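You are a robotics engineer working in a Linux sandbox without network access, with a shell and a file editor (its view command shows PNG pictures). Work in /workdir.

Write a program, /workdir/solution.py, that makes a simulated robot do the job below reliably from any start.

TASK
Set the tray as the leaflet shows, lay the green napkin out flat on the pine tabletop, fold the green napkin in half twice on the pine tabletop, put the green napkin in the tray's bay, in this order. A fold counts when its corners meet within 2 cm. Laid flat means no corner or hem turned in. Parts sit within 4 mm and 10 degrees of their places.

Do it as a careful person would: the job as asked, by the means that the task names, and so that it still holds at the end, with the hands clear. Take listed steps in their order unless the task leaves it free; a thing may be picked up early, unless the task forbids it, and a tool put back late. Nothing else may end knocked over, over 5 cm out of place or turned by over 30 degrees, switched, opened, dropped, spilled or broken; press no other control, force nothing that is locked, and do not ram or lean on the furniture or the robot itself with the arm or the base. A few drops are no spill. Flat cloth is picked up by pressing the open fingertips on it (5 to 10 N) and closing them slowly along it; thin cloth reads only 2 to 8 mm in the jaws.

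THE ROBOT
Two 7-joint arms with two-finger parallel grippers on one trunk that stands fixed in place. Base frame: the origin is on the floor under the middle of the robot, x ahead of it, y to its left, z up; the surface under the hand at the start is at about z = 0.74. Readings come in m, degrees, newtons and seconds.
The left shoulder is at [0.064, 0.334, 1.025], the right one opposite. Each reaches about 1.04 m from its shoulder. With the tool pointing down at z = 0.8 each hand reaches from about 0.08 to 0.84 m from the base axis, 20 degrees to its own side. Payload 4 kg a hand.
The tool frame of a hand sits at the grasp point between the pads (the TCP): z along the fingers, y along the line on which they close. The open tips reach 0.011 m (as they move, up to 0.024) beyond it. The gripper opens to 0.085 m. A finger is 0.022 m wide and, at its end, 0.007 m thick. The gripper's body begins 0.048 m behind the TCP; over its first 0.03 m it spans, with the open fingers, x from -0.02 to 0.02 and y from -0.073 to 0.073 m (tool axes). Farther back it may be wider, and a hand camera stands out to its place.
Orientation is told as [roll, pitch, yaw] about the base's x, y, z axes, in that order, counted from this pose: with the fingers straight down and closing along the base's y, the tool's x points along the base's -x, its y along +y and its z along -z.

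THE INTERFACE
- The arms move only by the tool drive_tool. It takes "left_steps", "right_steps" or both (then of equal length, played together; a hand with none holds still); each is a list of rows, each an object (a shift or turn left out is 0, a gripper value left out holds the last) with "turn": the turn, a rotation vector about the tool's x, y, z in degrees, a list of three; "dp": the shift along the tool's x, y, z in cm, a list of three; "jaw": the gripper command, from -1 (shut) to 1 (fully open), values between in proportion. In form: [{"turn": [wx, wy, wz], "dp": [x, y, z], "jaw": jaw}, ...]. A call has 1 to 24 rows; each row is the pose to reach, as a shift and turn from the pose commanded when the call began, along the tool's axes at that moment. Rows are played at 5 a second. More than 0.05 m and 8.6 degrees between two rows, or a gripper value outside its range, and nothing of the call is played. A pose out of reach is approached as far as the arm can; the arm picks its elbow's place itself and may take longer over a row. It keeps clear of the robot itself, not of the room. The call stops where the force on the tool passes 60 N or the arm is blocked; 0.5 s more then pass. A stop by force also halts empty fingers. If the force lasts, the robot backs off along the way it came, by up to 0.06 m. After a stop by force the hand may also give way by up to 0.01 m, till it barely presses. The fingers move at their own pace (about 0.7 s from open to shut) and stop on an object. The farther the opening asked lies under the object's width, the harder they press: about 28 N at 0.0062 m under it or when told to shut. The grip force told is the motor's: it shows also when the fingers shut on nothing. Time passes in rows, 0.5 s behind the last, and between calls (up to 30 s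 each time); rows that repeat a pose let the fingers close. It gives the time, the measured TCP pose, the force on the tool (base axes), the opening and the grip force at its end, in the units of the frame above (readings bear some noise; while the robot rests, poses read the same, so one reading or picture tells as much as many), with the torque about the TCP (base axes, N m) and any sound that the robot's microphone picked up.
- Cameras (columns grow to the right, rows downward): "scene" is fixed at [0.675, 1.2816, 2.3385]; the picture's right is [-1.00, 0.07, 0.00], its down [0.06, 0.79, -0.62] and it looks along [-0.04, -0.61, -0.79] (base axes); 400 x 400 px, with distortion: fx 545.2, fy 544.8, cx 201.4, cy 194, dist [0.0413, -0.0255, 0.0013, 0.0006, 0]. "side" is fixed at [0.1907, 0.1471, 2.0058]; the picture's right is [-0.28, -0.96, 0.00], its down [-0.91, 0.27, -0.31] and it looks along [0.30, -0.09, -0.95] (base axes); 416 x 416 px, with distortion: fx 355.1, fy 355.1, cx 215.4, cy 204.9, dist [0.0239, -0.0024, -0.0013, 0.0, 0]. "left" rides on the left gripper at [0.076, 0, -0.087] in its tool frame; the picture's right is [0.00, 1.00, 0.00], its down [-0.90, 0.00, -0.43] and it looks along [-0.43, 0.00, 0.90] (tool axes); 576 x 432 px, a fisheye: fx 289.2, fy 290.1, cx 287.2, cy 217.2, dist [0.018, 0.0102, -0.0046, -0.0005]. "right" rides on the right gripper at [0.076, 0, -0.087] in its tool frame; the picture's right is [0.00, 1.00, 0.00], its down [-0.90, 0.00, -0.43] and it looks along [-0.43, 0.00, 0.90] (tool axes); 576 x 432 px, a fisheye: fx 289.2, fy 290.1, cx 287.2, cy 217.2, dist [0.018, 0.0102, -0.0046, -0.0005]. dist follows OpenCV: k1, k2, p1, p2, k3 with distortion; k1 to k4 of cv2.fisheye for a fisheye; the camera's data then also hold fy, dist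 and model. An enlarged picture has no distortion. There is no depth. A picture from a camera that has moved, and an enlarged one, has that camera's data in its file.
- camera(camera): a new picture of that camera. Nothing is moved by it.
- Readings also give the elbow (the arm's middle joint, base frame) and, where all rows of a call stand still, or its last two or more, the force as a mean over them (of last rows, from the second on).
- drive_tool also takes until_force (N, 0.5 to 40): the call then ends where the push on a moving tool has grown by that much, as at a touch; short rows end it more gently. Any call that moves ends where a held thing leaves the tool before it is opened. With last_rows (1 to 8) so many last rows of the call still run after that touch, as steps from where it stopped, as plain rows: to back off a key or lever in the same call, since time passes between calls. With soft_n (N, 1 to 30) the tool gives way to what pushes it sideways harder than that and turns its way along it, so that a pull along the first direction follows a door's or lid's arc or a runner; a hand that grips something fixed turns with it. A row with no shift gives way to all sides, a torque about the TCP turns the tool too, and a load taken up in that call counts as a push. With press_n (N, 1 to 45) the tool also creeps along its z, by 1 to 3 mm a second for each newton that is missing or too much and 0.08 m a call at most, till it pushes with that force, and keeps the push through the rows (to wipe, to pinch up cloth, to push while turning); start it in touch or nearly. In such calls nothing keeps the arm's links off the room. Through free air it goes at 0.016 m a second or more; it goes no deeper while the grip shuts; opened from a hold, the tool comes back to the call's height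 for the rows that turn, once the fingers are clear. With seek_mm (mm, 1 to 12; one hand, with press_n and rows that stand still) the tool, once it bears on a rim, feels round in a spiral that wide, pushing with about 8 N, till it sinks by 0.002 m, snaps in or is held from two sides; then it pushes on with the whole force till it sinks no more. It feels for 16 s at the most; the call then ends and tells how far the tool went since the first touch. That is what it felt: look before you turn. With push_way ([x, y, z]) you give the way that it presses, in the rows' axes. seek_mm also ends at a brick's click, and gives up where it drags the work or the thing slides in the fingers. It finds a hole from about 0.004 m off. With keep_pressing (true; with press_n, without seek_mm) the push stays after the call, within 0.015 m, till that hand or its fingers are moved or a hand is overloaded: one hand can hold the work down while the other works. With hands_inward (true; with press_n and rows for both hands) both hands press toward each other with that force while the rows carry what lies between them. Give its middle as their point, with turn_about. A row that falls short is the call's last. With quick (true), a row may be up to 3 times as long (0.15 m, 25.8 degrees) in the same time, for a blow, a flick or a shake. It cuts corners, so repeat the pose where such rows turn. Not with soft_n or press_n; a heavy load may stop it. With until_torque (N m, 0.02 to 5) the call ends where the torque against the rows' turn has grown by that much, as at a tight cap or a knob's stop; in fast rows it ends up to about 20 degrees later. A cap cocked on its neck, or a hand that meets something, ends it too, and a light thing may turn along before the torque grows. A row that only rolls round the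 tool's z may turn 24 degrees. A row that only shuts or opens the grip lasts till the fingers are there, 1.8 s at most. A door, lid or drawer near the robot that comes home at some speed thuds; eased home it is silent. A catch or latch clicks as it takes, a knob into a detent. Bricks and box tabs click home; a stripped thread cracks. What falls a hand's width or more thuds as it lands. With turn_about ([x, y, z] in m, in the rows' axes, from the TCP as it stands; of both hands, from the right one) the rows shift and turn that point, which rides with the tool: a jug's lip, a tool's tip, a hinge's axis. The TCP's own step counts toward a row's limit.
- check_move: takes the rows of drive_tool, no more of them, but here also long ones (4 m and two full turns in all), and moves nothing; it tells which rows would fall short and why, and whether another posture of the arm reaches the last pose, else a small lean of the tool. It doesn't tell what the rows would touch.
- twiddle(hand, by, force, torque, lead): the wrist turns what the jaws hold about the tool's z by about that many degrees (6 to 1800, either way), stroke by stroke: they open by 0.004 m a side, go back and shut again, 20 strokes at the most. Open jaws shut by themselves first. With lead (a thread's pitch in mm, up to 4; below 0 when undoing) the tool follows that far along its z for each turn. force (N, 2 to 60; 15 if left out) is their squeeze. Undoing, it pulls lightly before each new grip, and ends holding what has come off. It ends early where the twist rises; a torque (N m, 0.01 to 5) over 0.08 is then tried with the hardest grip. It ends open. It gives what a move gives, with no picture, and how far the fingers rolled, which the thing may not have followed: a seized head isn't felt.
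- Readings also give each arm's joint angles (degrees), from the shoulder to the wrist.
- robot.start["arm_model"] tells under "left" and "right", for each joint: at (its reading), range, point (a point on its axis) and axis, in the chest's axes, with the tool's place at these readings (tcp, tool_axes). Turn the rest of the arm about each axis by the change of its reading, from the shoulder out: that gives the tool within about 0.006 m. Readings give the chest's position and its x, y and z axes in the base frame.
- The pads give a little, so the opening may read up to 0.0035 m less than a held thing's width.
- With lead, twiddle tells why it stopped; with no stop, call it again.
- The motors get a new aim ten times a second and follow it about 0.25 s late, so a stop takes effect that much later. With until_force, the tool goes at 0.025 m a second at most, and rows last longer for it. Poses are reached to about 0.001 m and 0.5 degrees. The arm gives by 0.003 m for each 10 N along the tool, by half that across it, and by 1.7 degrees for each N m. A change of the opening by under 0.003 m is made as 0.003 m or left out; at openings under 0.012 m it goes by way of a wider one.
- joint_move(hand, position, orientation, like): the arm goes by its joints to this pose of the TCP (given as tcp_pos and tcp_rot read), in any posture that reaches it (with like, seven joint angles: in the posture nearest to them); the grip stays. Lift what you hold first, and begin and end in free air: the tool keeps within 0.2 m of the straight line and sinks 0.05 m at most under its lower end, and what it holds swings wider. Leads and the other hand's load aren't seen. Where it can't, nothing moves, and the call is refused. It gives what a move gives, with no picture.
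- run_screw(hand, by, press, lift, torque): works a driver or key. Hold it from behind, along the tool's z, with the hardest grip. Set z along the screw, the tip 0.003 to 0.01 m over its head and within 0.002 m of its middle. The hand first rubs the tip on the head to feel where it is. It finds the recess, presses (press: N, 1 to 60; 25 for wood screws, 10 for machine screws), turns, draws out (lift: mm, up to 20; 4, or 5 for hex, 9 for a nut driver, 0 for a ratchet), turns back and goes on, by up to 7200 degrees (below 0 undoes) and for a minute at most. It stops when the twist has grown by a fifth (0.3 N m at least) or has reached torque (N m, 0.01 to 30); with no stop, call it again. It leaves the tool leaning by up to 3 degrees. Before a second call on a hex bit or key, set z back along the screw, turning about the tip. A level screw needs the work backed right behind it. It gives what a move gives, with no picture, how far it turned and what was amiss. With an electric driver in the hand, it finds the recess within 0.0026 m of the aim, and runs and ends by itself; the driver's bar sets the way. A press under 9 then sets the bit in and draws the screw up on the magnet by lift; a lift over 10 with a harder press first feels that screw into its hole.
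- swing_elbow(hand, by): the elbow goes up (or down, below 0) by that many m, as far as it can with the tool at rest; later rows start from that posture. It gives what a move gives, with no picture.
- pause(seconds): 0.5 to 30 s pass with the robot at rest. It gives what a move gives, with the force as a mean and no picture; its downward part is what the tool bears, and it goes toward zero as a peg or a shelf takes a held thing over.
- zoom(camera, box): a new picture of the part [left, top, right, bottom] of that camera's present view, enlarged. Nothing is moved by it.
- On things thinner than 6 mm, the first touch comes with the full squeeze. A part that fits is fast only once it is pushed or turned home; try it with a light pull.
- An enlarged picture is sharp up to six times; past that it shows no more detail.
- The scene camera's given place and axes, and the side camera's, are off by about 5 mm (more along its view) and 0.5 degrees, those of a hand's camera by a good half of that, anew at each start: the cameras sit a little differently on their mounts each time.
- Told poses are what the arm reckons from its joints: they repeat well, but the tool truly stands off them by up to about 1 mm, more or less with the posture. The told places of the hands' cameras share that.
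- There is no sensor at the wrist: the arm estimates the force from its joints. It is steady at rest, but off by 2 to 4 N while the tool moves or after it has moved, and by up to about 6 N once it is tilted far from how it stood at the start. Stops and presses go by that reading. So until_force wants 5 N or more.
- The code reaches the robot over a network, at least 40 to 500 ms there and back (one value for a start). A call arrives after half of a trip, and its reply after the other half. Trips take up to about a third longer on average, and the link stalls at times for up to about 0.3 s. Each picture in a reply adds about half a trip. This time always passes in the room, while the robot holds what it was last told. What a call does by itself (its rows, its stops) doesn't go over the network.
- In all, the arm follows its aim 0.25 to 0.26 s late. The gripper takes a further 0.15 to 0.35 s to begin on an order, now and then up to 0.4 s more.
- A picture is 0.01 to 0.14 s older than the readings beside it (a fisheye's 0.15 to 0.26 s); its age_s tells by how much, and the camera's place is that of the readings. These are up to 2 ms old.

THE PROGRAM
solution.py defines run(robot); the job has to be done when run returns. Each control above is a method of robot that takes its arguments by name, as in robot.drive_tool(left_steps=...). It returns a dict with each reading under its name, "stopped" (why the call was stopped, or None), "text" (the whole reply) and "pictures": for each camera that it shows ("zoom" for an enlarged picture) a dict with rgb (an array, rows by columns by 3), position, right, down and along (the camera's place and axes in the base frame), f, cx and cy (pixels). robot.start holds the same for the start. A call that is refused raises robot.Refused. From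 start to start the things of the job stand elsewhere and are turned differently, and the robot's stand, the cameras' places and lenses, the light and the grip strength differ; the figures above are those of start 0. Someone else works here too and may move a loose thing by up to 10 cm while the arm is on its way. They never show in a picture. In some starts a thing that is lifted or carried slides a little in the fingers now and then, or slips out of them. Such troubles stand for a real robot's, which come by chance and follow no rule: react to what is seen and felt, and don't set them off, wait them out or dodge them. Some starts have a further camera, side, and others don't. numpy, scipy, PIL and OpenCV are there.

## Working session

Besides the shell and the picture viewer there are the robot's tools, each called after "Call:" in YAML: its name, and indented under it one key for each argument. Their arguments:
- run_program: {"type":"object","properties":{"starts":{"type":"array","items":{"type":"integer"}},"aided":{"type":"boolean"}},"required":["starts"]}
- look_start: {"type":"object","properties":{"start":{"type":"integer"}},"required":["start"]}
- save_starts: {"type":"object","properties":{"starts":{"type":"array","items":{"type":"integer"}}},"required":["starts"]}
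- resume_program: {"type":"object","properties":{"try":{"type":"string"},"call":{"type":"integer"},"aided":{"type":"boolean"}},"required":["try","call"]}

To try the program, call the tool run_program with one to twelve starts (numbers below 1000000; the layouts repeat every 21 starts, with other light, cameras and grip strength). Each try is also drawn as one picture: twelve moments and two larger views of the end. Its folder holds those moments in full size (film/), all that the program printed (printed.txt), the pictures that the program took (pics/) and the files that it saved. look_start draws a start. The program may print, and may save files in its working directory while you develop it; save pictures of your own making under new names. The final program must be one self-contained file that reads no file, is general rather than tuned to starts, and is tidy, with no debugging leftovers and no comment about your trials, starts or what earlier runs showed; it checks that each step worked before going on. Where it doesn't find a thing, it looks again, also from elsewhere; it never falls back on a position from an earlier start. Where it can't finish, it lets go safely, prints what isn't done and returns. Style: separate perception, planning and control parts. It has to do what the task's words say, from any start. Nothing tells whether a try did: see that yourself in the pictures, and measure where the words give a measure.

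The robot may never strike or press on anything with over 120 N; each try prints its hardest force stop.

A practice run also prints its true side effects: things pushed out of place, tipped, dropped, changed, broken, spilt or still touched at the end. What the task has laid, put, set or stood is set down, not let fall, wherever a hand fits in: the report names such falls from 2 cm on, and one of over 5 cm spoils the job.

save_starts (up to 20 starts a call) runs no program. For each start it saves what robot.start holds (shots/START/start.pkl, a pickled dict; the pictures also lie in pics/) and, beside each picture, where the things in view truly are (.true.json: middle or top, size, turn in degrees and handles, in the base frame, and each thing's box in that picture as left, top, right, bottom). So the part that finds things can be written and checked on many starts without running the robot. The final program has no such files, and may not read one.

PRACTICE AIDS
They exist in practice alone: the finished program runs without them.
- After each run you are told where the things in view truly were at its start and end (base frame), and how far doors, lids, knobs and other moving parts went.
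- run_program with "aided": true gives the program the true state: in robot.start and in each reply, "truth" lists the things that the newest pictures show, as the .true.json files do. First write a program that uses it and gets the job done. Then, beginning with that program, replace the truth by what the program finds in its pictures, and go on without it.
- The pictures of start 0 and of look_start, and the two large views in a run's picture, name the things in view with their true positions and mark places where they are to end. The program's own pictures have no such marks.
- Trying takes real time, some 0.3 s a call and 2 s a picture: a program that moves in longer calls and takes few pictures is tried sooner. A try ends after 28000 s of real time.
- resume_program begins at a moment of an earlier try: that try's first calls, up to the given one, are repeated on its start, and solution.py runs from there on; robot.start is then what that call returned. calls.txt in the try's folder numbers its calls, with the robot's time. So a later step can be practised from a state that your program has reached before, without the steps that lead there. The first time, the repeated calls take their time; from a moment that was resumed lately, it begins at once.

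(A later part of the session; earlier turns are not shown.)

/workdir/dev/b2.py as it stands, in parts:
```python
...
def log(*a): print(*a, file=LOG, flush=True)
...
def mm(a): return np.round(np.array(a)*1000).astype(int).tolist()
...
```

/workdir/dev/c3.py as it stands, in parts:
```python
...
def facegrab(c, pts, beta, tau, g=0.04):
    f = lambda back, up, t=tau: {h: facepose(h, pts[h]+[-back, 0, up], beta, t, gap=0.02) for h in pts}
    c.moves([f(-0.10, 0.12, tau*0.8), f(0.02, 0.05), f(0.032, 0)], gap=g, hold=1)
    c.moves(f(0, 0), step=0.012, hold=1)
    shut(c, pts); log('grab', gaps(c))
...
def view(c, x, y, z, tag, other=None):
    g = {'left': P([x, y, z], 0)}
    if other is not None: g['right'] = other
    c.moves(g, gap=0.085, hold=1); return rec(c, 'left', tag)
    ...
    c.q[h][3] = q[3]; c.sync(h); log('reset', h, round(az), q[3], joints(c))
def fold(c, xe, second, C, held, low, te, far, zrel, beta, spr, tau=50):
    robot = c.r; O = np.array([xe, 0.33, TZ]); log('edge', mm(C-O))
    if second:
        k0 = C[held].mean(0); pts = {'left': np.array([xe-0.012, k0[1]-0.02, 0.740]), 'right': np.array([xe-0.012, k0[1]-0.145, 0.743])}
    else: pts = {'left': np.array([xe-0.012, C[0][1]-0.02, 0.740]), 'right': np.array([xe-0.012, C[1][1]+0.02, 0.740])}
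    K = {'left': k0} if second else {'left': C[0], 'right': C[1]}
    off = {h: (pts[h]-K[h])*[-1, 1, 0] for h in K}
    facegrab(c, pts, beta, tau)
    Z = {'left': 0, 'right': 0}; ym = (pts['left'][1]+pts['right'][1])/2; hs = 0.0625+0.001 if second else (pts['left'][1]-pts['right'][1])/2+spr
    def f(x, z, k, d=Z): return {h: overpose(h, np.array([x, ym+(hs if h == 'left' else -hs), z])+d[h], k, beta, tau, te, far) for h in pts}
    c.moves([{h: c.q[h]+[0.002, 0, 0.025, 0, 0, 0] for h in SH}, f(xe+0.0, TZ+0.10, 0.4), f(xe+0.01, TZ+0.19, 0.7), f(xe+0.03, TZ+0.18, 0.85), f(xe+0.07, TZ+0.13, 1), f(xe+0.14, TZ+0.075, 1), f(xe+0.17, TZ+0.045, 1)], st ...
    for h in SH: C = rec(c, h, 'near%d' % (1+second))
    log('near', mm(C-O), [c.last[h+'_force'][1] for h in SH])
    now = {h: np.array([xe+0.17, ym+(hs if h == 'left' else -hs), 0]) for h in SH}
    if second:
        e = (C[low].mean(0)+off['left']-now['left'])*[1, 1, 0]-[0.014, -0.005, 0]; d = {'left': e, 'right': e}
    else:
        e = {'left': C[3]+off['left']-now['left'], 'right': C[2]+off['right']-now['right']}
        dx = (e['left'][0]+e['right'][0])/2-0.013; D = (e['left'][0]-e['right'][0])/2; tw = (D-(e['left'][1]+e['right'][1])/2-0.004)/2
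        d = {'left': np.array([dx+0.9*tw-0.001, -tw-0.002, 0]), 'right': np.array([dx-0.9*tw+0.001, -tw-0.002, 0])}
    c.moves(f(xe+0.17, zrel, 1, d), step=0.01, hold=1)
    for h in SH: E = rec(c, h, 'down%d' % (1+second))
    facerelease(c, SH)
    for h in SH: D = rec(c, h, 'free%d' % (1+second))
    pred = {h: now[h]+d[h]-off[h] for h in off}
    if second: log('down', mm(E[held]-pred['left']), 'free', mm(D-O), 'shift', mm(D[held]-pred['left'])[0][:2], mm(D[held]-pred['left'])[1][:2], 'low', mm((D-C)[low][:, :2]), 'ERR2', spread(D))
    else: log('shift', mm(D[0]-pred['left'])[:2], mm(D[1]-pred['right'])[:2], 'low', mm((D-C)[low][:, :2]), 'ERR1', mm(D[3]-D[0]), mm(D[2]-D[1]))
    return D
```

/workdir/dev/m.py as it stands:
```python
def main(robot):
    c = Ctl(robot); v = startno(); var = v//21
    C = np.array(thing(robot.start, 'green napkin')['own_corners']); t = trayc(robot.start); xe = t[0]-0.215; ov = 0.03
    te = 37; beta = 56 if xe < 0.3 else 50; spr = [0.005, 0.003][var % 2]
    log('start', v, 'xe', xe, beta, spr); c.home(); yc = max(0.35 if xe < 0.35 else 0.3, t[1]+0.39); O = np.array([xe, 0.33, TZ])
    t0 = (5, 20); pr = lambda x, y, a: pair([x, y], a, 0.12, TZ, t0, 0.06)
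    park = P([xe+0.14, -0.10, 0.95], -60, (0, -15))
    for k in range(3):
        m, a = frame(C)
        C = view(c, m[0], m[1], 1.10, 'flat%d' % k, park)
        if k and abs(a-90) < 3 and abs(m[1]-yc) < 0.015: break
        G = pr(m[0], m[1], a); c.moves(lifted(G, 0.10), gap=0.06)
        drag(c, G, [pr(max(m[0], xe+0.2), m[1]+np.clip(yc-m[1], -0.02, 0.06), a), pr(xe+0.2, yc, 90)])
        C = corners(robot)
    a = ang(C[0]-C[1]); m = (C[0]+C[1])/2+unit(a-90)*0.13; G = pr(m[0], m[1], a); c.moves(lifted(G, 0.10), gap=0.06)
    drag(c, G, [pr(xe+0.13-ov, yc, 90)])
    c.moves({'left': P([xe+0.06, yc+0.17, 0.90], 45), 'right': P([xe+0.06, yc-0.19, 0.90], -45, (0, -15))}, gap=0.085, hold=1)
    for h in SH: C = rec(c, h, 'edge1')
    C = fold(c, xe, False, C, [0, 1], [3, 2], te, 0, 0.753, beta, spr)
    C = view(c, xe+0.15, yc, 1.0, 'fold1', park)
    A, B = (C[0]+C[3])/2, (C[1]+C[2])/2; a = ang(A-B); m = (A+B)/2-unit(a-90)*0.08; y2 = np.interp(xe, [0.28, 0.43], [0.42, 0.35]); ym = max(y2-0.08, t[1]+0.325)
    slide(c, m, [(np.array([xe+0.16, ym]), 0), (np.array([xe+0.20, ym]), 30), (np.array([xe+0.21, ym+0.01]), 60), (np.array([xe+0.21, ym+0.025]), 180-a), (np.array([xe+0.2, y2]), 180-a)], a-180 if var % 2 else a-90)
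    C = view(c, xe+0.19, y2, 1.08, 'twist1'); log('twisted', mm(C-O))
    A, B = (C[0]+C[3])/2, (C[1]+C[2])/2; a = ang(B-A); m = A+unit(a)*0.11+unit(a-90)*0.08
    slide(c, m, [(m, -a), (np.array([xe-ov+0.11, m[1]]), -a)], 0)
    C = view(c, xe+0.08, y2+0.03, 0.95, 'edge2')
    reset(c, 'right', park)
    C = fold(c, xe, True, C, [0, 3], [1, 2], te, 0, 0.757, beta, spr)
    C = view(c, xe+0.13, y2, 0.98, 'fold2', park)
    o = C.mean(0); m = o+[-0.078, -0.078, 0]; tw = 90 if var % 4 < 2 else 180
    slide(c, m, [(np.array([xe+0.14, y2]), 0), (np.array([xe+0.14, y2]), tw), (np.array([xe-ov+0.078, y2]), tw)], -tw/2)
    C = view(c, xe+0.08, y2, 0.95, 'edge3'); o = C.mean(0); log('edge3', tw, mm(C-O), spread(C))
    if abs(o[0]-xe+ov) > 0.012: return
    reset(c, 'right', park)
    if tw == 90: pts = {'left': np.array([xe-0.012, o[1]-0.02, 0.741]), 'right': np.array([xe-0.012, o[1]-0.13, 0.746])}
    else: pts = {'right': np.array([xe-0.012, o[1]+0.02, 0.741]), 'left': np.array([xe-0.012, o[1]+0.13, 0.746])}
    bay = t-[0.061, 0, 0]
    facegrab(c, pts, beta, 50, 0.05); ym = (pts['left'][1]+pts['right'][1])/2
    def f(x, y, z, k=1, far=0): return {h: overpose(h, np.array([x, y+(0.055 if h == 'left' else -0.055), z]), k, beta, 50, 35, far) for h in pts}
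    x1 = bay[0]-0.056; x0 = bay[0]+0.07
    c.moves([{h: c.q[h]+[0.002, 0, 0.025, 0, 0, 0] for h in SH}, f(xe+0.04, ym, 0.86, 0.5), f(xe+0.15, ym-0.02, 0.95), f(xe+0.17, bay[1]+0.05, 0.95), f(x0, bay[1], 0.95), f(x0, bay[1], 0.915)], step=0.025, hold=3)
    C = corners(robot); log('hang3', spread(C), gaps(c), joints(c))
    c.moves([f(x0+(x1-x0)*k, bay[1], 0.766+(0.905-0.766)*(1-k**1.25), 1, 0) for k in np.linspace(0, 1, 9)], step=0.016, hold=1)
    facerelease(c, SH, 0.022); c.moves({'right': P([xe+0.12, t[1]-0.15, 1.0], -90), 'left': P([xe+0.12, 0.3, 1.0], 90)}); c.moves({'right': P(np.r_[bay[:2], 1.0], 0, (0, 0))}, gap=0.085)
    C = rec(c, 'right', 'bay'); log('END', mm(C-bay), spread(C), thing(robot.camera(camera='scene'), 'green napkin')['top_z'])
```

View /workdir/dev/a.png

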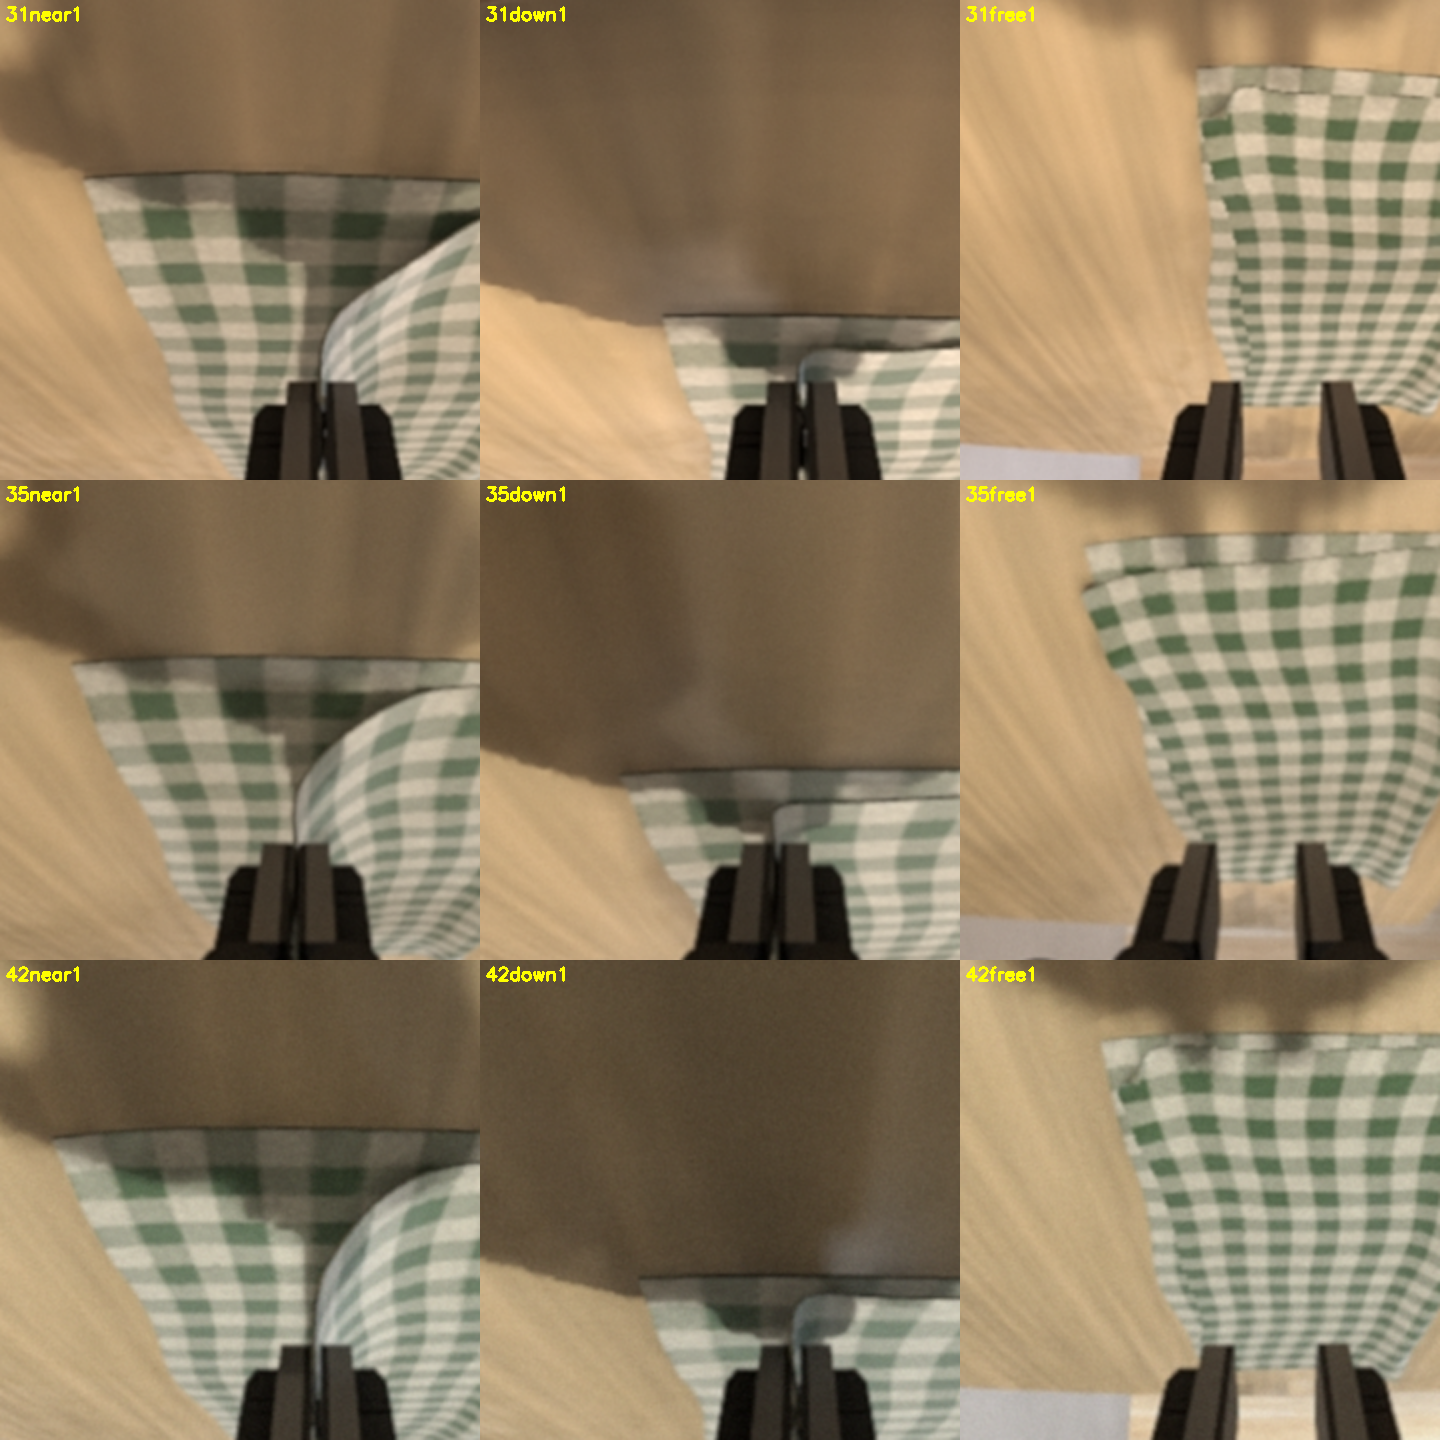

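```bash
cd /workdir && grep -h "^edge " runs/025_*/log.txt | awk 'NR%2==1' | cut -c1-50; python3 - <<'E'
s=open('dev/c3.py').read()
s=s.replace("def fold(c, xe, second, C, held, low, te, far, zrel, beta, spr, tau=50):","def fold(c, xe, second, C, held, low, te, far, zrel, beta, spr, tau=50, inb=0.02, g=0.04):")
s=s.replace("k0[1]-0.02, 0.740]), 'right': np.array([xe-0.012, k0[1]-0.145, 0.743])}","k0[1]-inb, 0.740]), 'right': np.array([xe-0.012, k0[1]-0.145, 0.743])}")
s=s.replace("C[0][1]-0.02, 0.740]), 'right': np.array([xe-0.012, C[1][1]+0.02, 0.740])}","C[0][1]-inb, 0.740]), 'right': np.array([xe-0.012, C[1][1]+inb, 0.740])}")
s=s.replace("facegrab(c, pts, beta, tau)","facegrab(c, pts, beta, tau, g)").replace("hs = 0.0625+0.001 if second else (pts['left'][1]-pts['right'][1])/2+spr","hs = (pts['left'][1]-pts['right'][1])/2+(0.001 if second else spr)")
s=s.replace("else: log('shift',","else: log('down', mm(E[0]-pred['left']-[0, 0, zrel]), mm(E[1]-pred['right']-[0, 0, zrel]), 'shift',").replace("mm(E[held]-pred['left'])","mm(E[held]-pred['left']-[0, 0, zrel])")
open('dev/c3.py','w').write(s)
s=open('dev/m.py').read()
s=s.replace("spr = [0.005, 0.003][var % 2]","spr = 0.003\n    ov, inb, tau, g = [(0.022, 0.02, 50, 0.04), (0.022, 0.036, 50, 0.05), (0.026, 0.036, 57, 0.055), (0.03, 0.038, 50, 0.065)][var % 4]")
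s=s.replace("log('start', v, 'xe', xe, beta, spr)","log('start', v, 'xe', round(xe, 2), ov, inb, tau, g)").replace("t0 = (5, 20)","t0 = (5, 20 if xe < 0.4 else 33)")
s=s.replace("te, 0, 0.753, beta, spr)","te, 0, 0.753, beta, spr, tau, inb, g); ov = max(ov, 0.025)").replace("te, 0, 0.757, beta, spr)","te, 0, 0.757, beta, spr, tau, inb, g)")
s=s.replace("tw = 90 if var % 4 < 2 else 180","tw = 90").replace("o[1]-0.02, 0.741]), 'right': np.array([xe-0.012, o[1]-0.13,","o[1]-inb, 0.741]), 'right': np.array([xe-0.012, o[1]-inb-0.10,")
s=s.replace("(0.055 if h == 'left' else -0.055), z]), k, beta, 50, 35, far)","(0.05 if h == 'left' else -0.05), z]), k, beta, tau, 35, far)").replace("facegrab(c, pts, beta, 50, 0.05)","facegrab(c, pts, beta, tau, g+0.01)")
s=s.replace("x1 = bay[0]-0.056; x0 = bay[0]+0.07","x1 = bay[0]-0.043; x0 = bay[0]+0.075").replace("a-180 if var % 2 else a-90","a-180")
s=s.replace("    C = view(c, xe+0.15, yc, 1.0, 'fold1', park)","    C = view(c, xe+0.15, yc, 1.0, 'fold1', park)")
open('dev/m.py','w').write(s)
E
cat dev/b2.py dev/c2.py dev/c3.py dev/m.py > solution.py
```

```text
edge [[-28, 197, -5], [-27, -156, -7], [322, -161,
edge [[-28, 146, -5], [-28, -206, -8], [317, -211,
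edge [[-29, 216, -5], [-27, -136, -6], [320, -142,
edge [[-30, 145, -7], [-24, -207, -5], [323, -209,
edge [[-27, 196, -4], [-28, -158, -7], [320, -164,
edge [[-29, 146, -7], [-26, -207, -6], [321, -210,
edge [[-28, 196, -4], [-27, -157, -6], [320, -163,
edge [[-28, 197, -5], [-28, -156, -8], [319, -163,
edge [[-29, 147, -6], [-28, -206, -8], [320, -211,
```

Call:
run_program:
  starts: [2,10,14,23,33,35,42,44,52,63,65,75]
  aided: true

```text
start 2: the program ran to its end; ended at 178 s after 92 calls; force stops 0; side effects: none; picture: runs/026_start2/film.png
truly, at the start (base frame, m): copper cup middle [0.647, -0.184, 0.76], turned 45.0 degrees; copper cup middle [0.679, -0.368, 0.76], turned 62.0 degrees; salt shaker middle [0.57, -0.277, 0.769], turned -19.0 degrees; pepper shaker middle [0.683, -0.275, 0.769], turned 87.0 degrees; mini white pumpkin middle [0.494, -0.308, 0.76], turned -145.0 degrees; mini orange pumpkin middle [0.513, -0.183, 0.761], turned -105.0 degrees; thanks card middle [0.868, -0.248, 0.776], turned -101.0 degrees; votive candle middle [0.728, -0.221, 0.774], turned -90.0 degrees; votive candle middle [0.491, -0.39, 0.774], turned -114.0 degrees; green napkin middle [0.645, 0.318, 0.74], its own corners [[0.477, 0.512, 0.741], [0.455, 0.16, 0.741], [0.805, 0.132, 0.741], [0.827, 0.484, 0.741]], 100% lying open; pine tabletop top [0.74, 0.15, 0.74], turned -90.0 degrees; tray's bay top [0.584, -0.02, 0.748], turned -90.0 degrees; guest tray middle [0.645, -0.02, 0.753], turned -90.0 degrees
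truly, at the end (base frame, m): copper cup middle [0.647, -0.184, 0.76], turned 45.0 degrees; copper cup middle [0.679, -0.368, 0.76], turned 62.0 degrees; salt shaker middle [0.57, -0.277, 0.769], turned -19.0 degrees; pepper shaker middle [0.683, -0.275, 0.769], turned 87.0 degrees; mini white pumpkin middle [0.494, -0.308, 0.76], turned -145.0 degrees; mini orange pumpkin middle [0.513, -0.183, 0.761], turned -105.0 degrees; thanks card middle [0.868, -0.248, 0.776], turned -101.0 degrees; votive candle middle [0.728, -0.221, 0.774], turned -90.0 degrees; votive candle middle [0.491, -0.39, 0.774], turned -114.0 degrees; green napkin middle [0.585, -0.019, 0.755], its own corners [[0.502, 0.048, 0.755], [0.505, 0.036, 0.754], [0.504, 0.041, 0.75], [0.514, 0.041, 0.77]], 23% lying open; pine tabletop top [0.74, 0.15, 0.74], turned -90.0 degrees; tray's bay top [0.584, -0.02, 0.748], turned -90.0 degrees; guest tray middle [0.645, -0.02, 0.753], turned -90.0 degrees; tray leaflet middle [0.949, 0.1, 0.873], turned -90.0 degrees; card block middle [0.868, -0.248, 0.748], turned -101.0 degrees

start 10: the program ran to its end; ended at 202 s after 90 calls; force stops 0; side effects: none; picture: runs/026_start10/film.png
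truly, at the start (base frame, m): copper cup middle [0.397, -0.332, 0.76], turned 167.0 degrees; copper cup middle [0.792, -0.293, 0.76], turned 160.0 degrees; salt shaker middle [0.331, -0.376, 0.769], turned 50.0 degrees; pepper shaker middle [0.354, -0.221, 0.769], turned -115.0 degrees; mini white pumpkin middle [0.669, -0.36, 0.76], turned -26.0 degrees; mini orange pumpkin middle [0.487, -0.212, 0.761], turned -82.0 degrees; thanks card middle [0.692, -0.256, 0.776], turned -82.0 degrees; votive candle middle [0.567, -0.215, 0.774], turned -94.0 degrees; votive candle middle [0.424, -0.267, 0.774], turned -180.0 degrees; green napkin middle [0.455, 0.392, 0.74], its own corners [[0.33, 0.617, 0.741], [0.246, 0.276, 0.719], [0.573, 0.177, 0.741], [0.667, 0.518, 0.741]], 100% lying open; pine tabletop top [0.59, 0.15, 0.74], turned -90.0 degrees; tray's bay top [0.434, -0.02, 0.748], turned -90.0 degrees; guest tray middle [0.495, -0.02, 0.753], turned -90.0 degrees; tray leaflet middle [0.793, 0.101, 0.873], turned -91.0 degrees; card block middle [0.692, -0.256, 0.748], turned -82.0 degrees
truly, at the end (base frame, m): copper cup middle [0.397, -0.332, 0.76], turned 167.0 degrees; copper cup middle [0.792, -0.293, 0.76], turned 160.0 degrees; salt shaker middle [0.331, -0.376, 0.769], turned 50.0 degrees; pepper shaker middle [0.354, -0.221, 0.769], turned -115.0 degrees; mini white pumpkin middle [0.669, -0.36, 0.76], turned -26.0 degrees; mini orange pumpkin middle [0.487, -0.212, 0.761], turned -82.0 degrees; thanks card middle [0.692, -0.256, 0.776], turned -82.0 degrees; votive candle middle [0.567, -0.215, 0.774], turned -94.0 degrees; votive candle middle [0.424, -0.267, 0.774], turned -180.0 degrees; green napkin middle [0.427, -0.033, 0.755], its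 own corners [[0.354, 0.046, 0.76], [0.352, 0.04, 0.756], [0.35, 0.054, 0.752], [0.353, 0.026, 0.759]], 25% lying open; pine tabletop top [0.59, 0.15, 0.74], turned -90.0 degrees; tray's bay top [0.434, -0.02, 0.748], turned -90.0 degrees; guest tray middle [0.495, -0.02, 0.753], turned -90.0 degrees; tray leaflet middle [0.793, 0.101, 0.873], turned -91.0 degrees; card block middle [0.692, -0.256, 0.748], turned -82.0 degrees

start 14: the program ran to its end; ended at 167 s after 89 calls; force stops 0; side effects: none; picture: runs/026_start14/film.png
truly, at the start (base frame, m): copper cup middle [0.823, -0.339, 0.76], turned 17.0 degrees; copper cup middle [0.668, -0.323, 0.76], turned -154.0 degrees; salt shaker middle [0.458, -0.374, 0.769], turned 165.0 degrees; pepper shaker middle [0.538, -0.406, 0.769], turned 18.0 degrees; mini white pumpkin middle [0.583, -0.314, 0.76], turned -145.0 degrees; mini orange pumpkin middle [0.517, -0.301, 0.761], turned -81.0 degrees; thanks card middle [0.749, -0.302, 0.776], turned -96.0 degrees; votive candle middle [0.462, -0.507, 0.774], turned 23.0 degrees; votive candle middle [0.672, -0.415, 0.774], turned 179.0 degrees; green napkin middle [0.616, 0.219, 0.74], its own corners [[0.488, 0.442, 0.741], [0.399, 0.1, 0.741], [0.737, 0.006, 0.741], [0.826, 0.347, 0.741]], 100% lying open; pine tabletop top [0.69, 0.05, 0.74], turned -90.0 degrees; tray's bay top [0.534, -0.12, 0.748], turned -90.0 degrees; guest tray middle [0.595, -0.12, 0.753], turned -90.0 degrees; card block middle [0.749, -0.302, 0.748], turned -96.0 degrees
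truly, at the end (base frame, m): copper cup middle [0.823, -0.339, 0.76], turned 17.0 degrees; copper cup middle [0.668, -0.323, 0.76], turned -154.0 degrees; salt shaker middle [0.458, -0.374, 0.769], turned 165.0 degrees; pepper shaker middle [0.538, -0.406, 0.769], turned 18.0 degrees; mini white pumpkin middle [0.583, -0.314, 0.76], turned -145.0 degrees; mini orange pumpkin middle [0.517, -0.301, 0.761], turned -81.0 degrees; thanks card middle [0.749, -0.302, 0.776], turned -96.0 degrees; votive candle middle [0.462, -0.507, 0.774], turned 23.0 degrees; votive candle middle [0.672, -0.415, 0.774], turned 179.0 degrees; green napkin middle [0.536, -0.126, 0.754], its own corners [[0.46, -0.048, 0.751], [0.458, -0.056, 0.75], [0.449, -0.048, 0.75], [0.469, -0.058, 0.752]], 26% lying open; pine tabletop top [0.69, 0.05, 0.74], turned -90.0 degrees; tray's bay top [0.534, -0.12, 0.748], turned -90.0 degrees; guest tray middle [0.595, -0.12, 0.753], turned -90.0 degrees; card block middle [0.749, -0.302, 0.748], turned -96.0 degrees; tray leaflet middle [0.893, -0.025, 0.873], turned -91.0 degrees

start 23: the program ran to its end; ended at 216 s after 90 calls; force stops 0; side effects: none; picture: runs/026_start23/film.png
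truly, at the start (base frame, m): copper cup middle [0.647, -0.184, 0.76], turned 45.0 degrees; copper cup middle [0.679, -0.368, 0.76], turned 62.0 degrees; salt shaker middle [0.57, -0.277, 0.769], turned -19.0 degrees; pepper shaker middle [0.683, -0.275, 0.769], turned 87.0 degrees; mini white pumpkin middle [0.494, -0.308, 0.76], turned -145.0 degrees; mini orange pumpkin middle [0.513, -0.183, 0.761], turned -105.0 degrees; thanks card middle [0.868, -0.248, 0.776], turned -101.0 degrees; votive candle middle [0.728, -0.221, 0.774], turned -90.0 degrees; votive candle middle [0.491, -0.39, 0.774], turned -114.0 degrees; green napkin middle [0.645, 0.318, 0.74], its own corners [[0.477, 0.512, 0.741], [0.455, 0.16, 0.741], [0.805, 0.132, 0.741], [0.827, 0.484, 0.741]], 100% lying open; pine tabletop top [0.74, 0.15, 0.74], turned -90.0 degrees; tray's bay top [0.584, -0.02, 0.748], turned -90.0 degrees; guest tray middle [0.645, -0.02, 0.753], turned -90.0 degrees
truly, at the end (base frame, m): copper cup middle [0.647, -0.184, 0.76], turned 45.0 degrees; copper cup middle [0.679, -0.368, 0.76], turned 62.0 degrees; salt shaker middle [0.57, -0.277, 0.769], turned -19.0 degrees; pepper shaker middle [0.683, -0.275, 0.769], turned 87.0 degrees; mini white pumpkin middle [0.494, -0.308, 0.76], turned -145.0 degrees; mini orange pumpkin middle [0.513, -0.183, 0.761], turned -105.0 degrees; thanks card middle [0.868, -0.248, 0.776], turned -101.0 degrees; votive candle middle [0.728, -0.221, 0.774], turned -90.0 degrees; votive candle middle [0.491, -0.39, 0.774], turned -114.0 degrees; green napkin middle [0.587, -0.018, 0.754], its own corners [[0.508, 0.063, 0.768], [0.513, 0.058, 0.766], [0.514, 0.071, 0.768], [0.509, 0.048, 0.764]], 25% lying open; pine tabletop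 top [0.74, 0.15, 0.74], turned -90.0 degrees; tray's bay top [0.584, -0.02, 0.748], turned -90.0 degrees; guest tray middle [0.645, -0.02, 0.753], turned -90.0 degrees; tray leaflet middle [0.949, 0.1, 0.873], turned -90.0 degrees; card block middle [0.868, -0.248, 0.748], turned -101.0 degrees

start 33: the program ran to its end; ended at 198 s after 94 calls; force stops 0; side effects: none; picture: runs/026_start33/film.png
truly, at the start (base frame, m): copper cup middle [0.52, -0.454, 0.76], turned -143.0 degrees; copper cup middle [0.72, -0.371, 0.76], turned -10.0 degrees; salt shaker middle [0.535, -0.534, 0.769], turned 126.0 degrees; pepper shaker middle [0.333, -0.546, 0.769], turned -28.0 degrees; mini white pumpkin middle [0.335, -0.467, 0.76], turned 98.0 degrees; mini orange pumpkin middle [0.428, -0.431, 0.761], turned -106.0 degrees; thanks card middle [0.657, -0.466, 0.776], turned -90.0 degrees; votive candle middle [0.443, -0.577, 0.774], turned 81.0 degrees; votive candle middle [0.351, -0.399, 0.774], turned 75.0 degrees; green napkin middle [0.473, 0.181, 0.74], its own corners [[0.312, 0.381, 0.741], [0.277, 0.03, 0.741], [0.625, -0.012, 0.741], [0.661, 0.339, 0.741]], 100% lying open; pine tabletop top [0.59, -0.05, 0.74], turned -90.0 degrees; tray's bay top [0.434, -0.22, 0.748], turned -90.0 degrees; card block middle [0.657, -0.466, 0.748], turned -90.0 degrees; guest tray middle [0.495, -0.22, 0.753], turned -90.0 degrees
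truly, at the end (base frame, m): copper cup middle [0.52, -0.454, 0.76], turned -143.0 degrees; copper cup middle [0.72, -0.371, 0.76], turned -10.0 degrees; salt shaker middle [0.535, -0.534, 0.769], turned 126.0 degrees; pepper shaker middle [0.333, -0.546, 0.769], turned -28.0 degrees; mini white pumpkin middle [0.335, -0.467, 0.76], turned 98.0 degrees; mini orange pumpkin middle [0.428, -0.431, 0.761], turned -106.0 degrees; thanks card middle [0.657, -0.466, 0.776], turned -90.0 degrees; votive candle middle [0.443, -0.577, 0.774], turned 81.0 degrees; votive candle middle [0.351, -0.399, 0.774], turned 75.0 degrees; green napkin middle [0.465, -0.16, 0.765], its own corners [[0.353, -0.146, 0.756], [0.363, -0.155, 0.752], [0.353, -0.14, 0.754], [0.37, -0.159, 0.754]], 20% lying open; pine tabletop top [0.59, -0.05, 0.74], turned -90.0 degrees; tray's bay top [0.434, -0.22, 0.748], turned -90.0 degrees; guest tray middle [0.495, -0.22, 0.753], turned -90.0 degrees; tray leaflet middle [0.799, -0.1, 0.873], turned -90.0 degrees; card block middle [0.657, -0.466, 0.748], turned -90.0 degrees

start 35: the program ran to its end; ended at 182 s after 90 calls; force stops 0; side effects: none; picture: runs/026_start35/film.png
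truly, at the start (base frame, m): copper cup middle [0.823, -0.339, 0.76], turned 17.0 degrees; copper cup middle [0.668, -0.323, 0.76], turned -154.0 degrees; salt shaker middle [0.458, -0.374, 0.769], turned 165.0 degrees; pepper shaker middle [0.538, -0.406, 0.769], turned 18.0 degrees; mini white pumpkin middle [0.583, -0.314, 0.76], turned -145.0 degrees; mini orange pumpkin middle [0.517, -0.301, 0.761], turned -81.0 degrees; thanks card middle [0.749, -0.302, 0.776], turned -96.0 degrees; votive candle middle [0.462, -0.507, 0.774], turned 23.0 degrees; votive candle middle [0.672, -0.415, 0.774], turned 179.0 degrees; green napkin middle [0.616, 0.219, 0.74], its own corners [[0.488, 0.442, 0.741], [0.399, 0.1, 0.741], [0.737, 0.006, 0.741], [0.826, 0.347, 0.741]], 100% lying open; pine tabletop top [0.69, 0.05, 0.74], turned -90.0 degrees; tray's bay top [0.534, -0.12, 0.748], turned -90.0 degrees; guest tray middle [0.595, -0.12, 0.753], turned -90.0 degrees
truly, at the end (base frame, m): copper cup middle [0.823, -0.339, 0.76], turned 17.0 degrees; copper cup middle [0.668, -0.323, 0.76], turned -154.0 degrees; salt shaker middle [0.458, -0.374, 0.769], turned 165.0 degrees; pepper shaker middle [0.538, -0.406, 0.769], turned 18.0 degrees; mini white pumpkin middle [0.583, -0.314, 0.76], turned -145.0 degrees; mini orange pumpkin middle [0.517, -0.301, 0.761], turned -81.0 degrees; thanks card middle [0.749, -0.302, 0.776], turned -96.0 degrees; votive candle middle [0.462, -0.507, 0.774], turned 23.0 degrees; votive candle middle [0.672, -0.415, 0.774], turned 179.0 degrees; green napkin middle [0.523, -0.117, 0.753], its own corners [[0.468, -0.025, 0.758], [0.442, -0.04, 0.753], [0.443, -0.025, 0.749], [0.467, -0.041, 0.758]], 26% lying open; pine tabletop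 top [0.69, 0.05, 0.74], turned -90.0 degrees; tray's bay top [0.534, -0.12, 0.748], turned -90.0 degrees; guest tray middle [0.595, -0.12, 0.753], turned -90.0 degrees; card block middle [0.749, -0.302, 0.748], turned -96.0 degrees; tray leaflet middle [0.893, -0.025, 0.873], turned -91.0 degrees

start 42: the program ran to its end; ended at 193 s after 92 calls; force stops 0; side effects: none; picture: runs/026_start42/film.png
truly, at the start (base frame, m): copper cup middle [0.554, -0.364, 0.76], turned -65.0 degrees; copper cup middle [0.787, -0.336, 0.76], turned 67.0 degrees; salt shaker middle [0.378, -0.365, 0.769], turned -26.0 degrees; pepper shaker middle [0.375, -0.511, 0.769], turned -60.0 degrees; mini white pumpkin middle [0.466, -0.447, 0.76], turned -93.0 degrees; mini orange pumpkin middle [0.437, -0.367, 0.761], turned -81.0 degrees; thanks card middle [0.695, -0.387, 0.776], turned -85.0 degrees; votive candle middle [0.483, -0.529, 0.774], turned 29.0 degrees; votive candle middle [0.536, -0.445, 0.774], turned 42.0 degrees; green napkin middle [0.523, 0.171, 0.74], its own corners [[0.335, 0.346, 0.741], [0.351, -0.007, 0.741], [0.702, 0.003, 0.741], [0.686, 0.355, 0.741]], 100% lying open; pine tabletop top [0.64, 0.0, 0.74], turned -90.0 degrees; tray's bay top [0.484, -0.17, 0.748], turned -90.0 degrees; guest tray middle [0.545, -0.17, 0.753], turned -90.0 degrees; card block middle [0.695, -0.387, 0.748], turned -85.0 degrees; tray leaflet middle [0.849, -0.05, 0.873], turned -90.0 degrees
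truly, at the end (base frame, m): copper cup middle [0.554, -0.364, 0.76], turned -65.0 degrees; copper cup middle [0.787, -0.336, 0.76], turned 67.0 degrees; salt shaker middle [0.378, -0.365, 0.769], turned -26.0 degrees; pepper shaker middle [0.375, -0.511, 0.769], turned -60.0 degrees; mini white pumpkin middle [0.466, -0.447, 0.76], turned -93.0 degrees; mini orange pumpkin middle [0.437, -0.367, 0.761], turned -81.0 degrees; thanks card middle [0.695, -0.387, 0.776], turned -85.0 degrees; votive candle middle [0.483, -0.529, 0.774], turned 29.0 degrees; votive candle middle [0.536, -0.445, 0.774], turned 42.0 degrees; green napkin middle [0.469, -0.17, 0.756], its own corners [[0.397, -0.085, 0.751], [0.398, -0.095, 0.752], [0.391, -0.087, 0.749], [0.403, -0.097, 0.756]], 24% lying open; pine tabletop top [0.64, 0.0, 0.74], turned -90.0 degrees; tray's bay top [0.484, -0.17, 0.748], turned -90.0 degrees; guest tray middle [0.545, -0.17, 0.753], turned -90.0 degrees; card block middle [0.695, -0.387, 0.748], turned -85.0 degrees; tray leaflet middle [0.849, -0.05, 0.873], turned -90.0 degrees

start 44: the program ran to its end; ended at 176 s after 93 calls; force stops 0; side effects: none; picture: runs/026_start44/film.png
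truly, at the start (base frame, m): copper cup middle [0.647, -0.184, 0.76], turned 45.0 degrees; copper cup middle [0.679, -0.368, 0.76], turned 62.0 degrees; salt shaker middle [0.57, -0.277, 0.769], turned -19.0 degrees; pepper shaker middle [0.683, -0.275, 0.769], turned 87.0 degrees; mini white pumpkin middle [0.494, -0.308, 0.76], turned -145.0 degrees; mini orange pumpkin middle [0.513, -0.183, 0.761], turned -105.0 degrees; thanks card middle [0.868, -0.248, 0.776], turned -101.0 degrees; votive candle middle [0.728, -0.221, 0.774], turned -90.0 degrees; votive candle middle [0.491, -0.39, 0.774], turned -114.0 degrees; green napkin middle [0.645, 0.318, 0.74], its own corners [[0.477, 0.512, 0.741], [0.455, 0.16, 0.741], [0.805, 0.132, 0.741], [0.827, 0.484, 0.741]], 100% lying open; pine tabletop top [0.74, 0.15, 0.74], turned -90.0 degrees; tray's bay top [0.584, -0.02, 0.748], turned -90.0 degrees; guest tray middle [0.645, -0.02, 0.753], turned -90.0 degrees
truly, at the end (base frame, m): copper cup middle [0.647, -0.184, 0.76], turned 45.0 degrees; copper cup middle [0.679, -0.368, 0.76], turned 62.0 degrees; salt shaker middle [0.57, -0.277, 0.769], turned -19.0 degrees; pepper shaker middle [0.683, -0.275, 0.769], turned 87.0 degrees; mini white pumpkin middle [0.494, -0.308, 0.76], turned -145.0 degrees; mini orange pumpkin middle [0.513, -0.183, 0.761], turned -105.0 degrees; thanks card middle [0.868, -0.248, 0.776], turned -101.0 degrees; votive candle middle [0.728, -0.221, 0.774], turned -90.0 degrees; votive candle middle [0.491, -0.39, 0.774], turned -114.0 degrees; green napkin middle [0.59, -0.015, 0.753], its own corners [[0.505, 0.059, 0.751], [0.506, 0.062, 0.75], [0.508, 0.069, 0.749], [0.516, 0.059, 0.753]], 25% lying open; pine tabletop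 top [0.74, 0.15, 0.74], turned -90.0 degrees; tray's bay top [0.584, -0.02, 0.748], turned -90.0 degrees; guest tray middle [0.645, -0.02, 0.753], turned -90.0 degrees; tray leaflet middle [0.949, 0.1, 0.873], turned -90.0 degrees; card block middle [0.868, -0.248, 0.748], turned -101.0 degrees

start 52: the program ran to its end; ended at 185 s after 91 calls; force stops 0; side effects: none; picture: runs/026_start52/film.png
truly, at the start (base frame, m): copper cup middle [0.397, -0.332, 0.76], turned 167.0 degrees; copper cup middle [0.792, -0.293, 0.76], turned 160.0 degrees; salt shaker middle [0.331, -0.376, 0.769], turned 50.0 degrees; pepper shaker middle [0.354, -0.221, 0.769], turned -115.0 degrees; mini white pumpkin middle [0.669, -0.36, 0.76], turned -26.0 degrees; mini orange pumpkin middle [0.487, -0.212, 0.761], turned -82.0 degrees; thanks card middle [0.692, -0.256, 0.776], turned -82.0 degrees; votive candle middle [0.567, -0.215, 0.774], turned -94.0 degrees; votive candle middle [0.424, -0.267, 0.774], turned -180.0 degrees; green napkin middle [0.455, 0.392, 0.74], its own corners [[0.33, 0.617, 0.741], [0.246, 0.276, 0.719], [0.573, 0.177, 0.741], [0.667, 0.518, 0.741]], 100% lying open; pine tabletop top [0.59, 0.15, 0.74], turned -90.0 degrees; tray's bay top [0.434, -0.02, 0.748], turned -90.0 degrees; guest tray middle [0.495, -0.02, 0.753], turned -90.0 degrees; card block middle [0.692, -0.256, 0.748], turned -82.0 degrees; tray leaflet middle [0.793, 0.101, 0.873], turned -91.0 degrees
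truly, at the end (base frame, m): copper cup middle [0.397, -0.332, 0.76], turned 167.0 degrees; copper cup middle [0.792, -0.293, 0.76], turned 160.0 degrees; salt shaker middle [0.331, -0.376, 0.769], turned 50.0 degrees; pepper shaker middle [0.354, -0.221, 0.769], turned -115.0 degrees; mini white pumpkin middle [0.669, -0.36, 0.76], turned -26.0 degrees; mini orange pumpkin middle [0.487, -0.212, 0.761], turned -82.0 degrees; thanks card middle [0.692, -0.256, 0.776], turned -82.0 degrees; votive candle middle [0.567, -0.215, 0.774], turned -94.0 degrees; votive candle middle [0.424, -0.267, 0.774], turned -180.0 degrees; green napkin middle [0.418, -0.018, 0.755], its own corners [[0.346, 0.063, 0.761], [0.345, 0.057, 0.756], [0.339, 0.064, 0.751], [0.355, 0.05, 0.762]], 24% lying open; pine tabletop top [0.59, 0.15, 0.74], turned -90.0 degrees; tray's bay top [0.434, -0.02, 0.748], turned -90.0 degrees; guest tray middle [0.495, -0.02, 0.753], turned -90.0 degrees; tray leaflet middle [0.793, 0.101, 0.873], turned -91.0 degrees; card block middle [0.692, -0.256, 0.748], turned -82.0 degrees

start 63: the program ran to its end; ended at 189 s after 89 calls; force stops 0; side effects: none; picture: runs/026_start63/film.png
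truly, at the start (base frame, m): copper cup middle [0.554, -0.364, 0.76], turned -65.0 degrees; copper cup middle [0.787, -0.336, 0.76], turned 67.0 degrees; salt shaker middle [0.378, -0.365, 0.769], turned -26.0 degrees; pepper shaker middle [0.375, -0.511, 0.769], turned -60.0 degrees; mini white pumpkin middle [0.466, -0.447, 0.76], turned -93.0 degrees; mini orange pumpkin middle [0.437, -0.367, 0.761], turned -81.0 degrees; thanks card middle [0.695, -0.387, 0.776], turned -85.0 degrees; votive candle middle [0.483, -0.529, 0.774], turned 29.0 degrees; votive candle middle [0.536, -0.445, 0.774], turned 42.0 degrees; green napkin middle [0.523, 0.171, 0.74], its own corners [[0.335, 0.346, 0.741], [0.351, -0.007, 0.741], [0.702, 0.003, 0.741], [0.686, 0.355, 0.741]], 100% lying open; pine tabletop top [0.64, 0.0, 0.74], turned -90.0 degrees; tray's bay top [0.484, -0.17, 0.748], turned -90.0 degrees; guest tray middle [0.545, -0.17, 0.753], turned -90.0 degrees; card block middle [0.695, -0.387, 0.748], turned -85.0 degrees; tray leaflet middle [0.849, -0.05, 0.873], turned -90.0 degrees
truly, at the end (base frame, m): copper cup middle [0.554, -0.364, 0.76], turned -65.0 degrees; copper cup middle [0.787, -0.336, 0.76], turned 67.0 degrees; salt shaker middle [0.378, -0.365, 0.769], turned -26.0 degrees; pepper shaker middle [0.375, -0.511, 0.769], turned -60.0 degrees; mini white pumpkin middle [0.466, -0.447, 0.76], turned -93.0 degrees; mini orange pumpkin middle [0.437, -0.367, 0.761], turned -81.0 degrees; thanks card middle [0.695, -0.387, 0.776], turned -85.0 degrees; votive candle middle [0.483, -0.529, 0.774], turned 29.0 degrees; votive candle middle [0.536, -0.445, 0.774], turned 42.0 degrees; green napkin middle [0.48, -0.16, 0.753], its own corners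 [[0.402, -0.074, 0.757], [0.404, -0.087, 0.755], [0.394, -0.078, 0.75], [0.405, -0.087, 0.757]], 25% lying open; pine tabletop top [0.64, 0.0, 0.74], turned -90.0 degrees; tray's bay top [0.484, -0.17, 0.748], turned -90.0 degrees; guest tray middle [0.545, -0.17, 0.753], turned -90.0 degrees; card block middle [0.695, -0.387, 0.748], turned -85.0 degrees; tray leaflet middle [0.849, -0.05, 0.873], turned -90.0 degrees

start 65: the program ran to its end; ended at 181 s after 89 calls; force stops 0; side effects: none; picture: runs/026_start65/film.png
truly, at the start (base frame, m): copper cup middle [0.647, -0.184, 0.76], turned 45.0 degrees; copper cup middle [0.679, -0.368, 0.76], turned 62.0 degrees; salt shaker middle [0.57, -0.277, 0.769], turned -19.0 degrees; pepper shaker middle [0.683, -0.275, 0.769], turned 87.0 degrees; mini white pumpkin middle [0.494, -0.308, 0.76], turned -145.0 degrees; mini orange pumpkin middle [0.513, -0.183, 0.761], turned -105.0 degrees; thanks card middle [0.868, -0.248, 0.776], turned -101.0 degrees; votive candle middle [0.728, -0.221, 0.774], turned -90.0 degrees; votive candle middle [0.491, -0.39, 0.774], turned -114.0 degrees; green napkin middle [0.645, 0.318, 0.74], its own corners [[0.477, 0.512, 0.741], [0.455, 0.16, 0.741], [0.805, 0.132, 0.741], [0.827, 0.484, 0.741]], 100% lying open; pine tabletop top [0.74, 0.15, 0.74], turned -90.0 degrees; tray's bay top [0.584, -0.02, 0.748], turned -90.0 degrees; guest tray middle [0.645, -0.02, 0.753], turned -90.0 degrees
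truly, at the end (base frame, m): copper cup middle [0.647, -0.184, 0.76], turned 45.0 degrees; copper cup middle [0.679, -0.368, 0.76], turned 62.0 degrees; salt shaker middle [0.57, -0.277, 0.769], turned -19.0 degrees; pepper shaker middle [0.683, -0.275, 0.769], turned 87.0 degrees; mini white pumpkin middle [0.494, -0.308, 0.76], turned -145.0 degrees; mini orange pumpkin middle [0.513, -0.183, 0.761], turned -105.0 degrees; thanks card middle [0.868, -0.248, 0.776], turned -101.0 degrees; votive candle middle [0.728, -0.221, 0.774], turned -90.0 degrees; votive candle middle [0.491, -0.39, 0.774], turned -114.0 degrees; green napkin middle [0.578, -0.01, 0.754], its own corners [[0.502, 0.076, 0.763], [0.5, 0.056, 0.768], [0.499, 0.06, 0.763], [0.52, 0.068, 0.759]], 26% lying open; pine tabletop top [0.74, 0.15, 0.74], turned -90.0 degrees; tray's bay top [0.584, -0.02, 0.748], turned -90.0 degrees; guest tray middle [0.645, -0.02, 0.753], turned -90.0 degrees; tray leaflet middle [0.949, 0.1, 0.873], turned -90.0 degrees; card block middle [0.868, -0.248, 0.748], turned -101.0 degrees

start 75: the program ran to its end; ended at 184 s after 92 calls; force stops 0; side effects: none; picture: runs/026_start75/film.png
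truly, at the start (base frame, m): copper cup middle [0.52, -0.454, 0.76], turned -143.0 degrees; copper cup middle [0.72, -0.371, 0.76], turned -10.0 degrees; salt shaker middle [0.535, -0.534, 0.769], turned 126.0 degrees; pepper shaker middle [0.333, -0.546, 0.769], turned -28.0 degrees; mini white pumpkin middle [0.335, -0.467, 0.76], turned 98.0 degrees; mini orange pumpkin middle [0.428, -0.431, 0.761], turned -106.0 degrees; thanks card middle [0.657, -0.466, 0.776], turned -91.0 degrees; votive candle middle [0.443, -0.577, 0.774], turned 81.0 degrees; votive candle middle [0.351, -0.399, 0.774], turned 75.0 degrees; green napkin middle [0.473, 0.18, 0.74], its own corners [[0.313, 0.381, 0.741], [0.277, 0.029, 0.741], [0.625, -0.012, 0.741], [0.661, 0.339, 0.741]], 100% lying open; pine tabletop top [0.59, -0.05, 0.74], turned -90.0 degrees; tray's bay top [0.434, -0.22, 0.748], turned -90.0 degrees; guest tray middle [0.495, -0.22, 0.753], turned -90.0 degrees; card block middle [0.657, -0.466, 0.748], turned -91.0 degrees
truly, at the end (base frame, m): copper cup middle [0.52, -0.454, 0.76], turned -143.0 degrees; copper cup middle [0.72, -0.371, 0.76], turned -10.0 degrees; salt shaker middle [0.535, -0.534, 0.769], turned 126.0 degrees; pepper shaker middle [0.333, -0.546, 0.769], turned -28.0 degrees; mini white pumpkin middle [0.335, -0.467, 0.76], turned 98.0 degrees; mini orange pumpkin middle [0.428, -0.431, 0.761], turned -106.0 degrees; thanks card middle [0.657, -0.466, 0.776], turned -91.0 degrees; votive candle middle [0.443, -0.577, 0.774], turned 81.0 degrees; votive candle middle [0.351, -0.399, 0.774], turned 75.0 degrees; green napkin middle [0.415, -0.214, 0.754], its own corners [[0.353, -0.128, 0.765], [0.36, -0.145, 0.758], [0.342, -0.132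, 0.749], [0.362, -0.145, 0.759]], 22% lying open; pine tabletop top [0.59, -0.05, 0.74], turned -90.0 degrees; tray's bay top [0.434, -0.22, 0.748], turned -90.0 degrees; guest tray middle [0.495, -0.22, 0.753], turned -90.0 degrees; tray leaflet middle [0.799, -0.1, 0.873], turned -90.0 degrees; card block middle [0.657, -0.466, 0.748], turned -91.0 degrees
```

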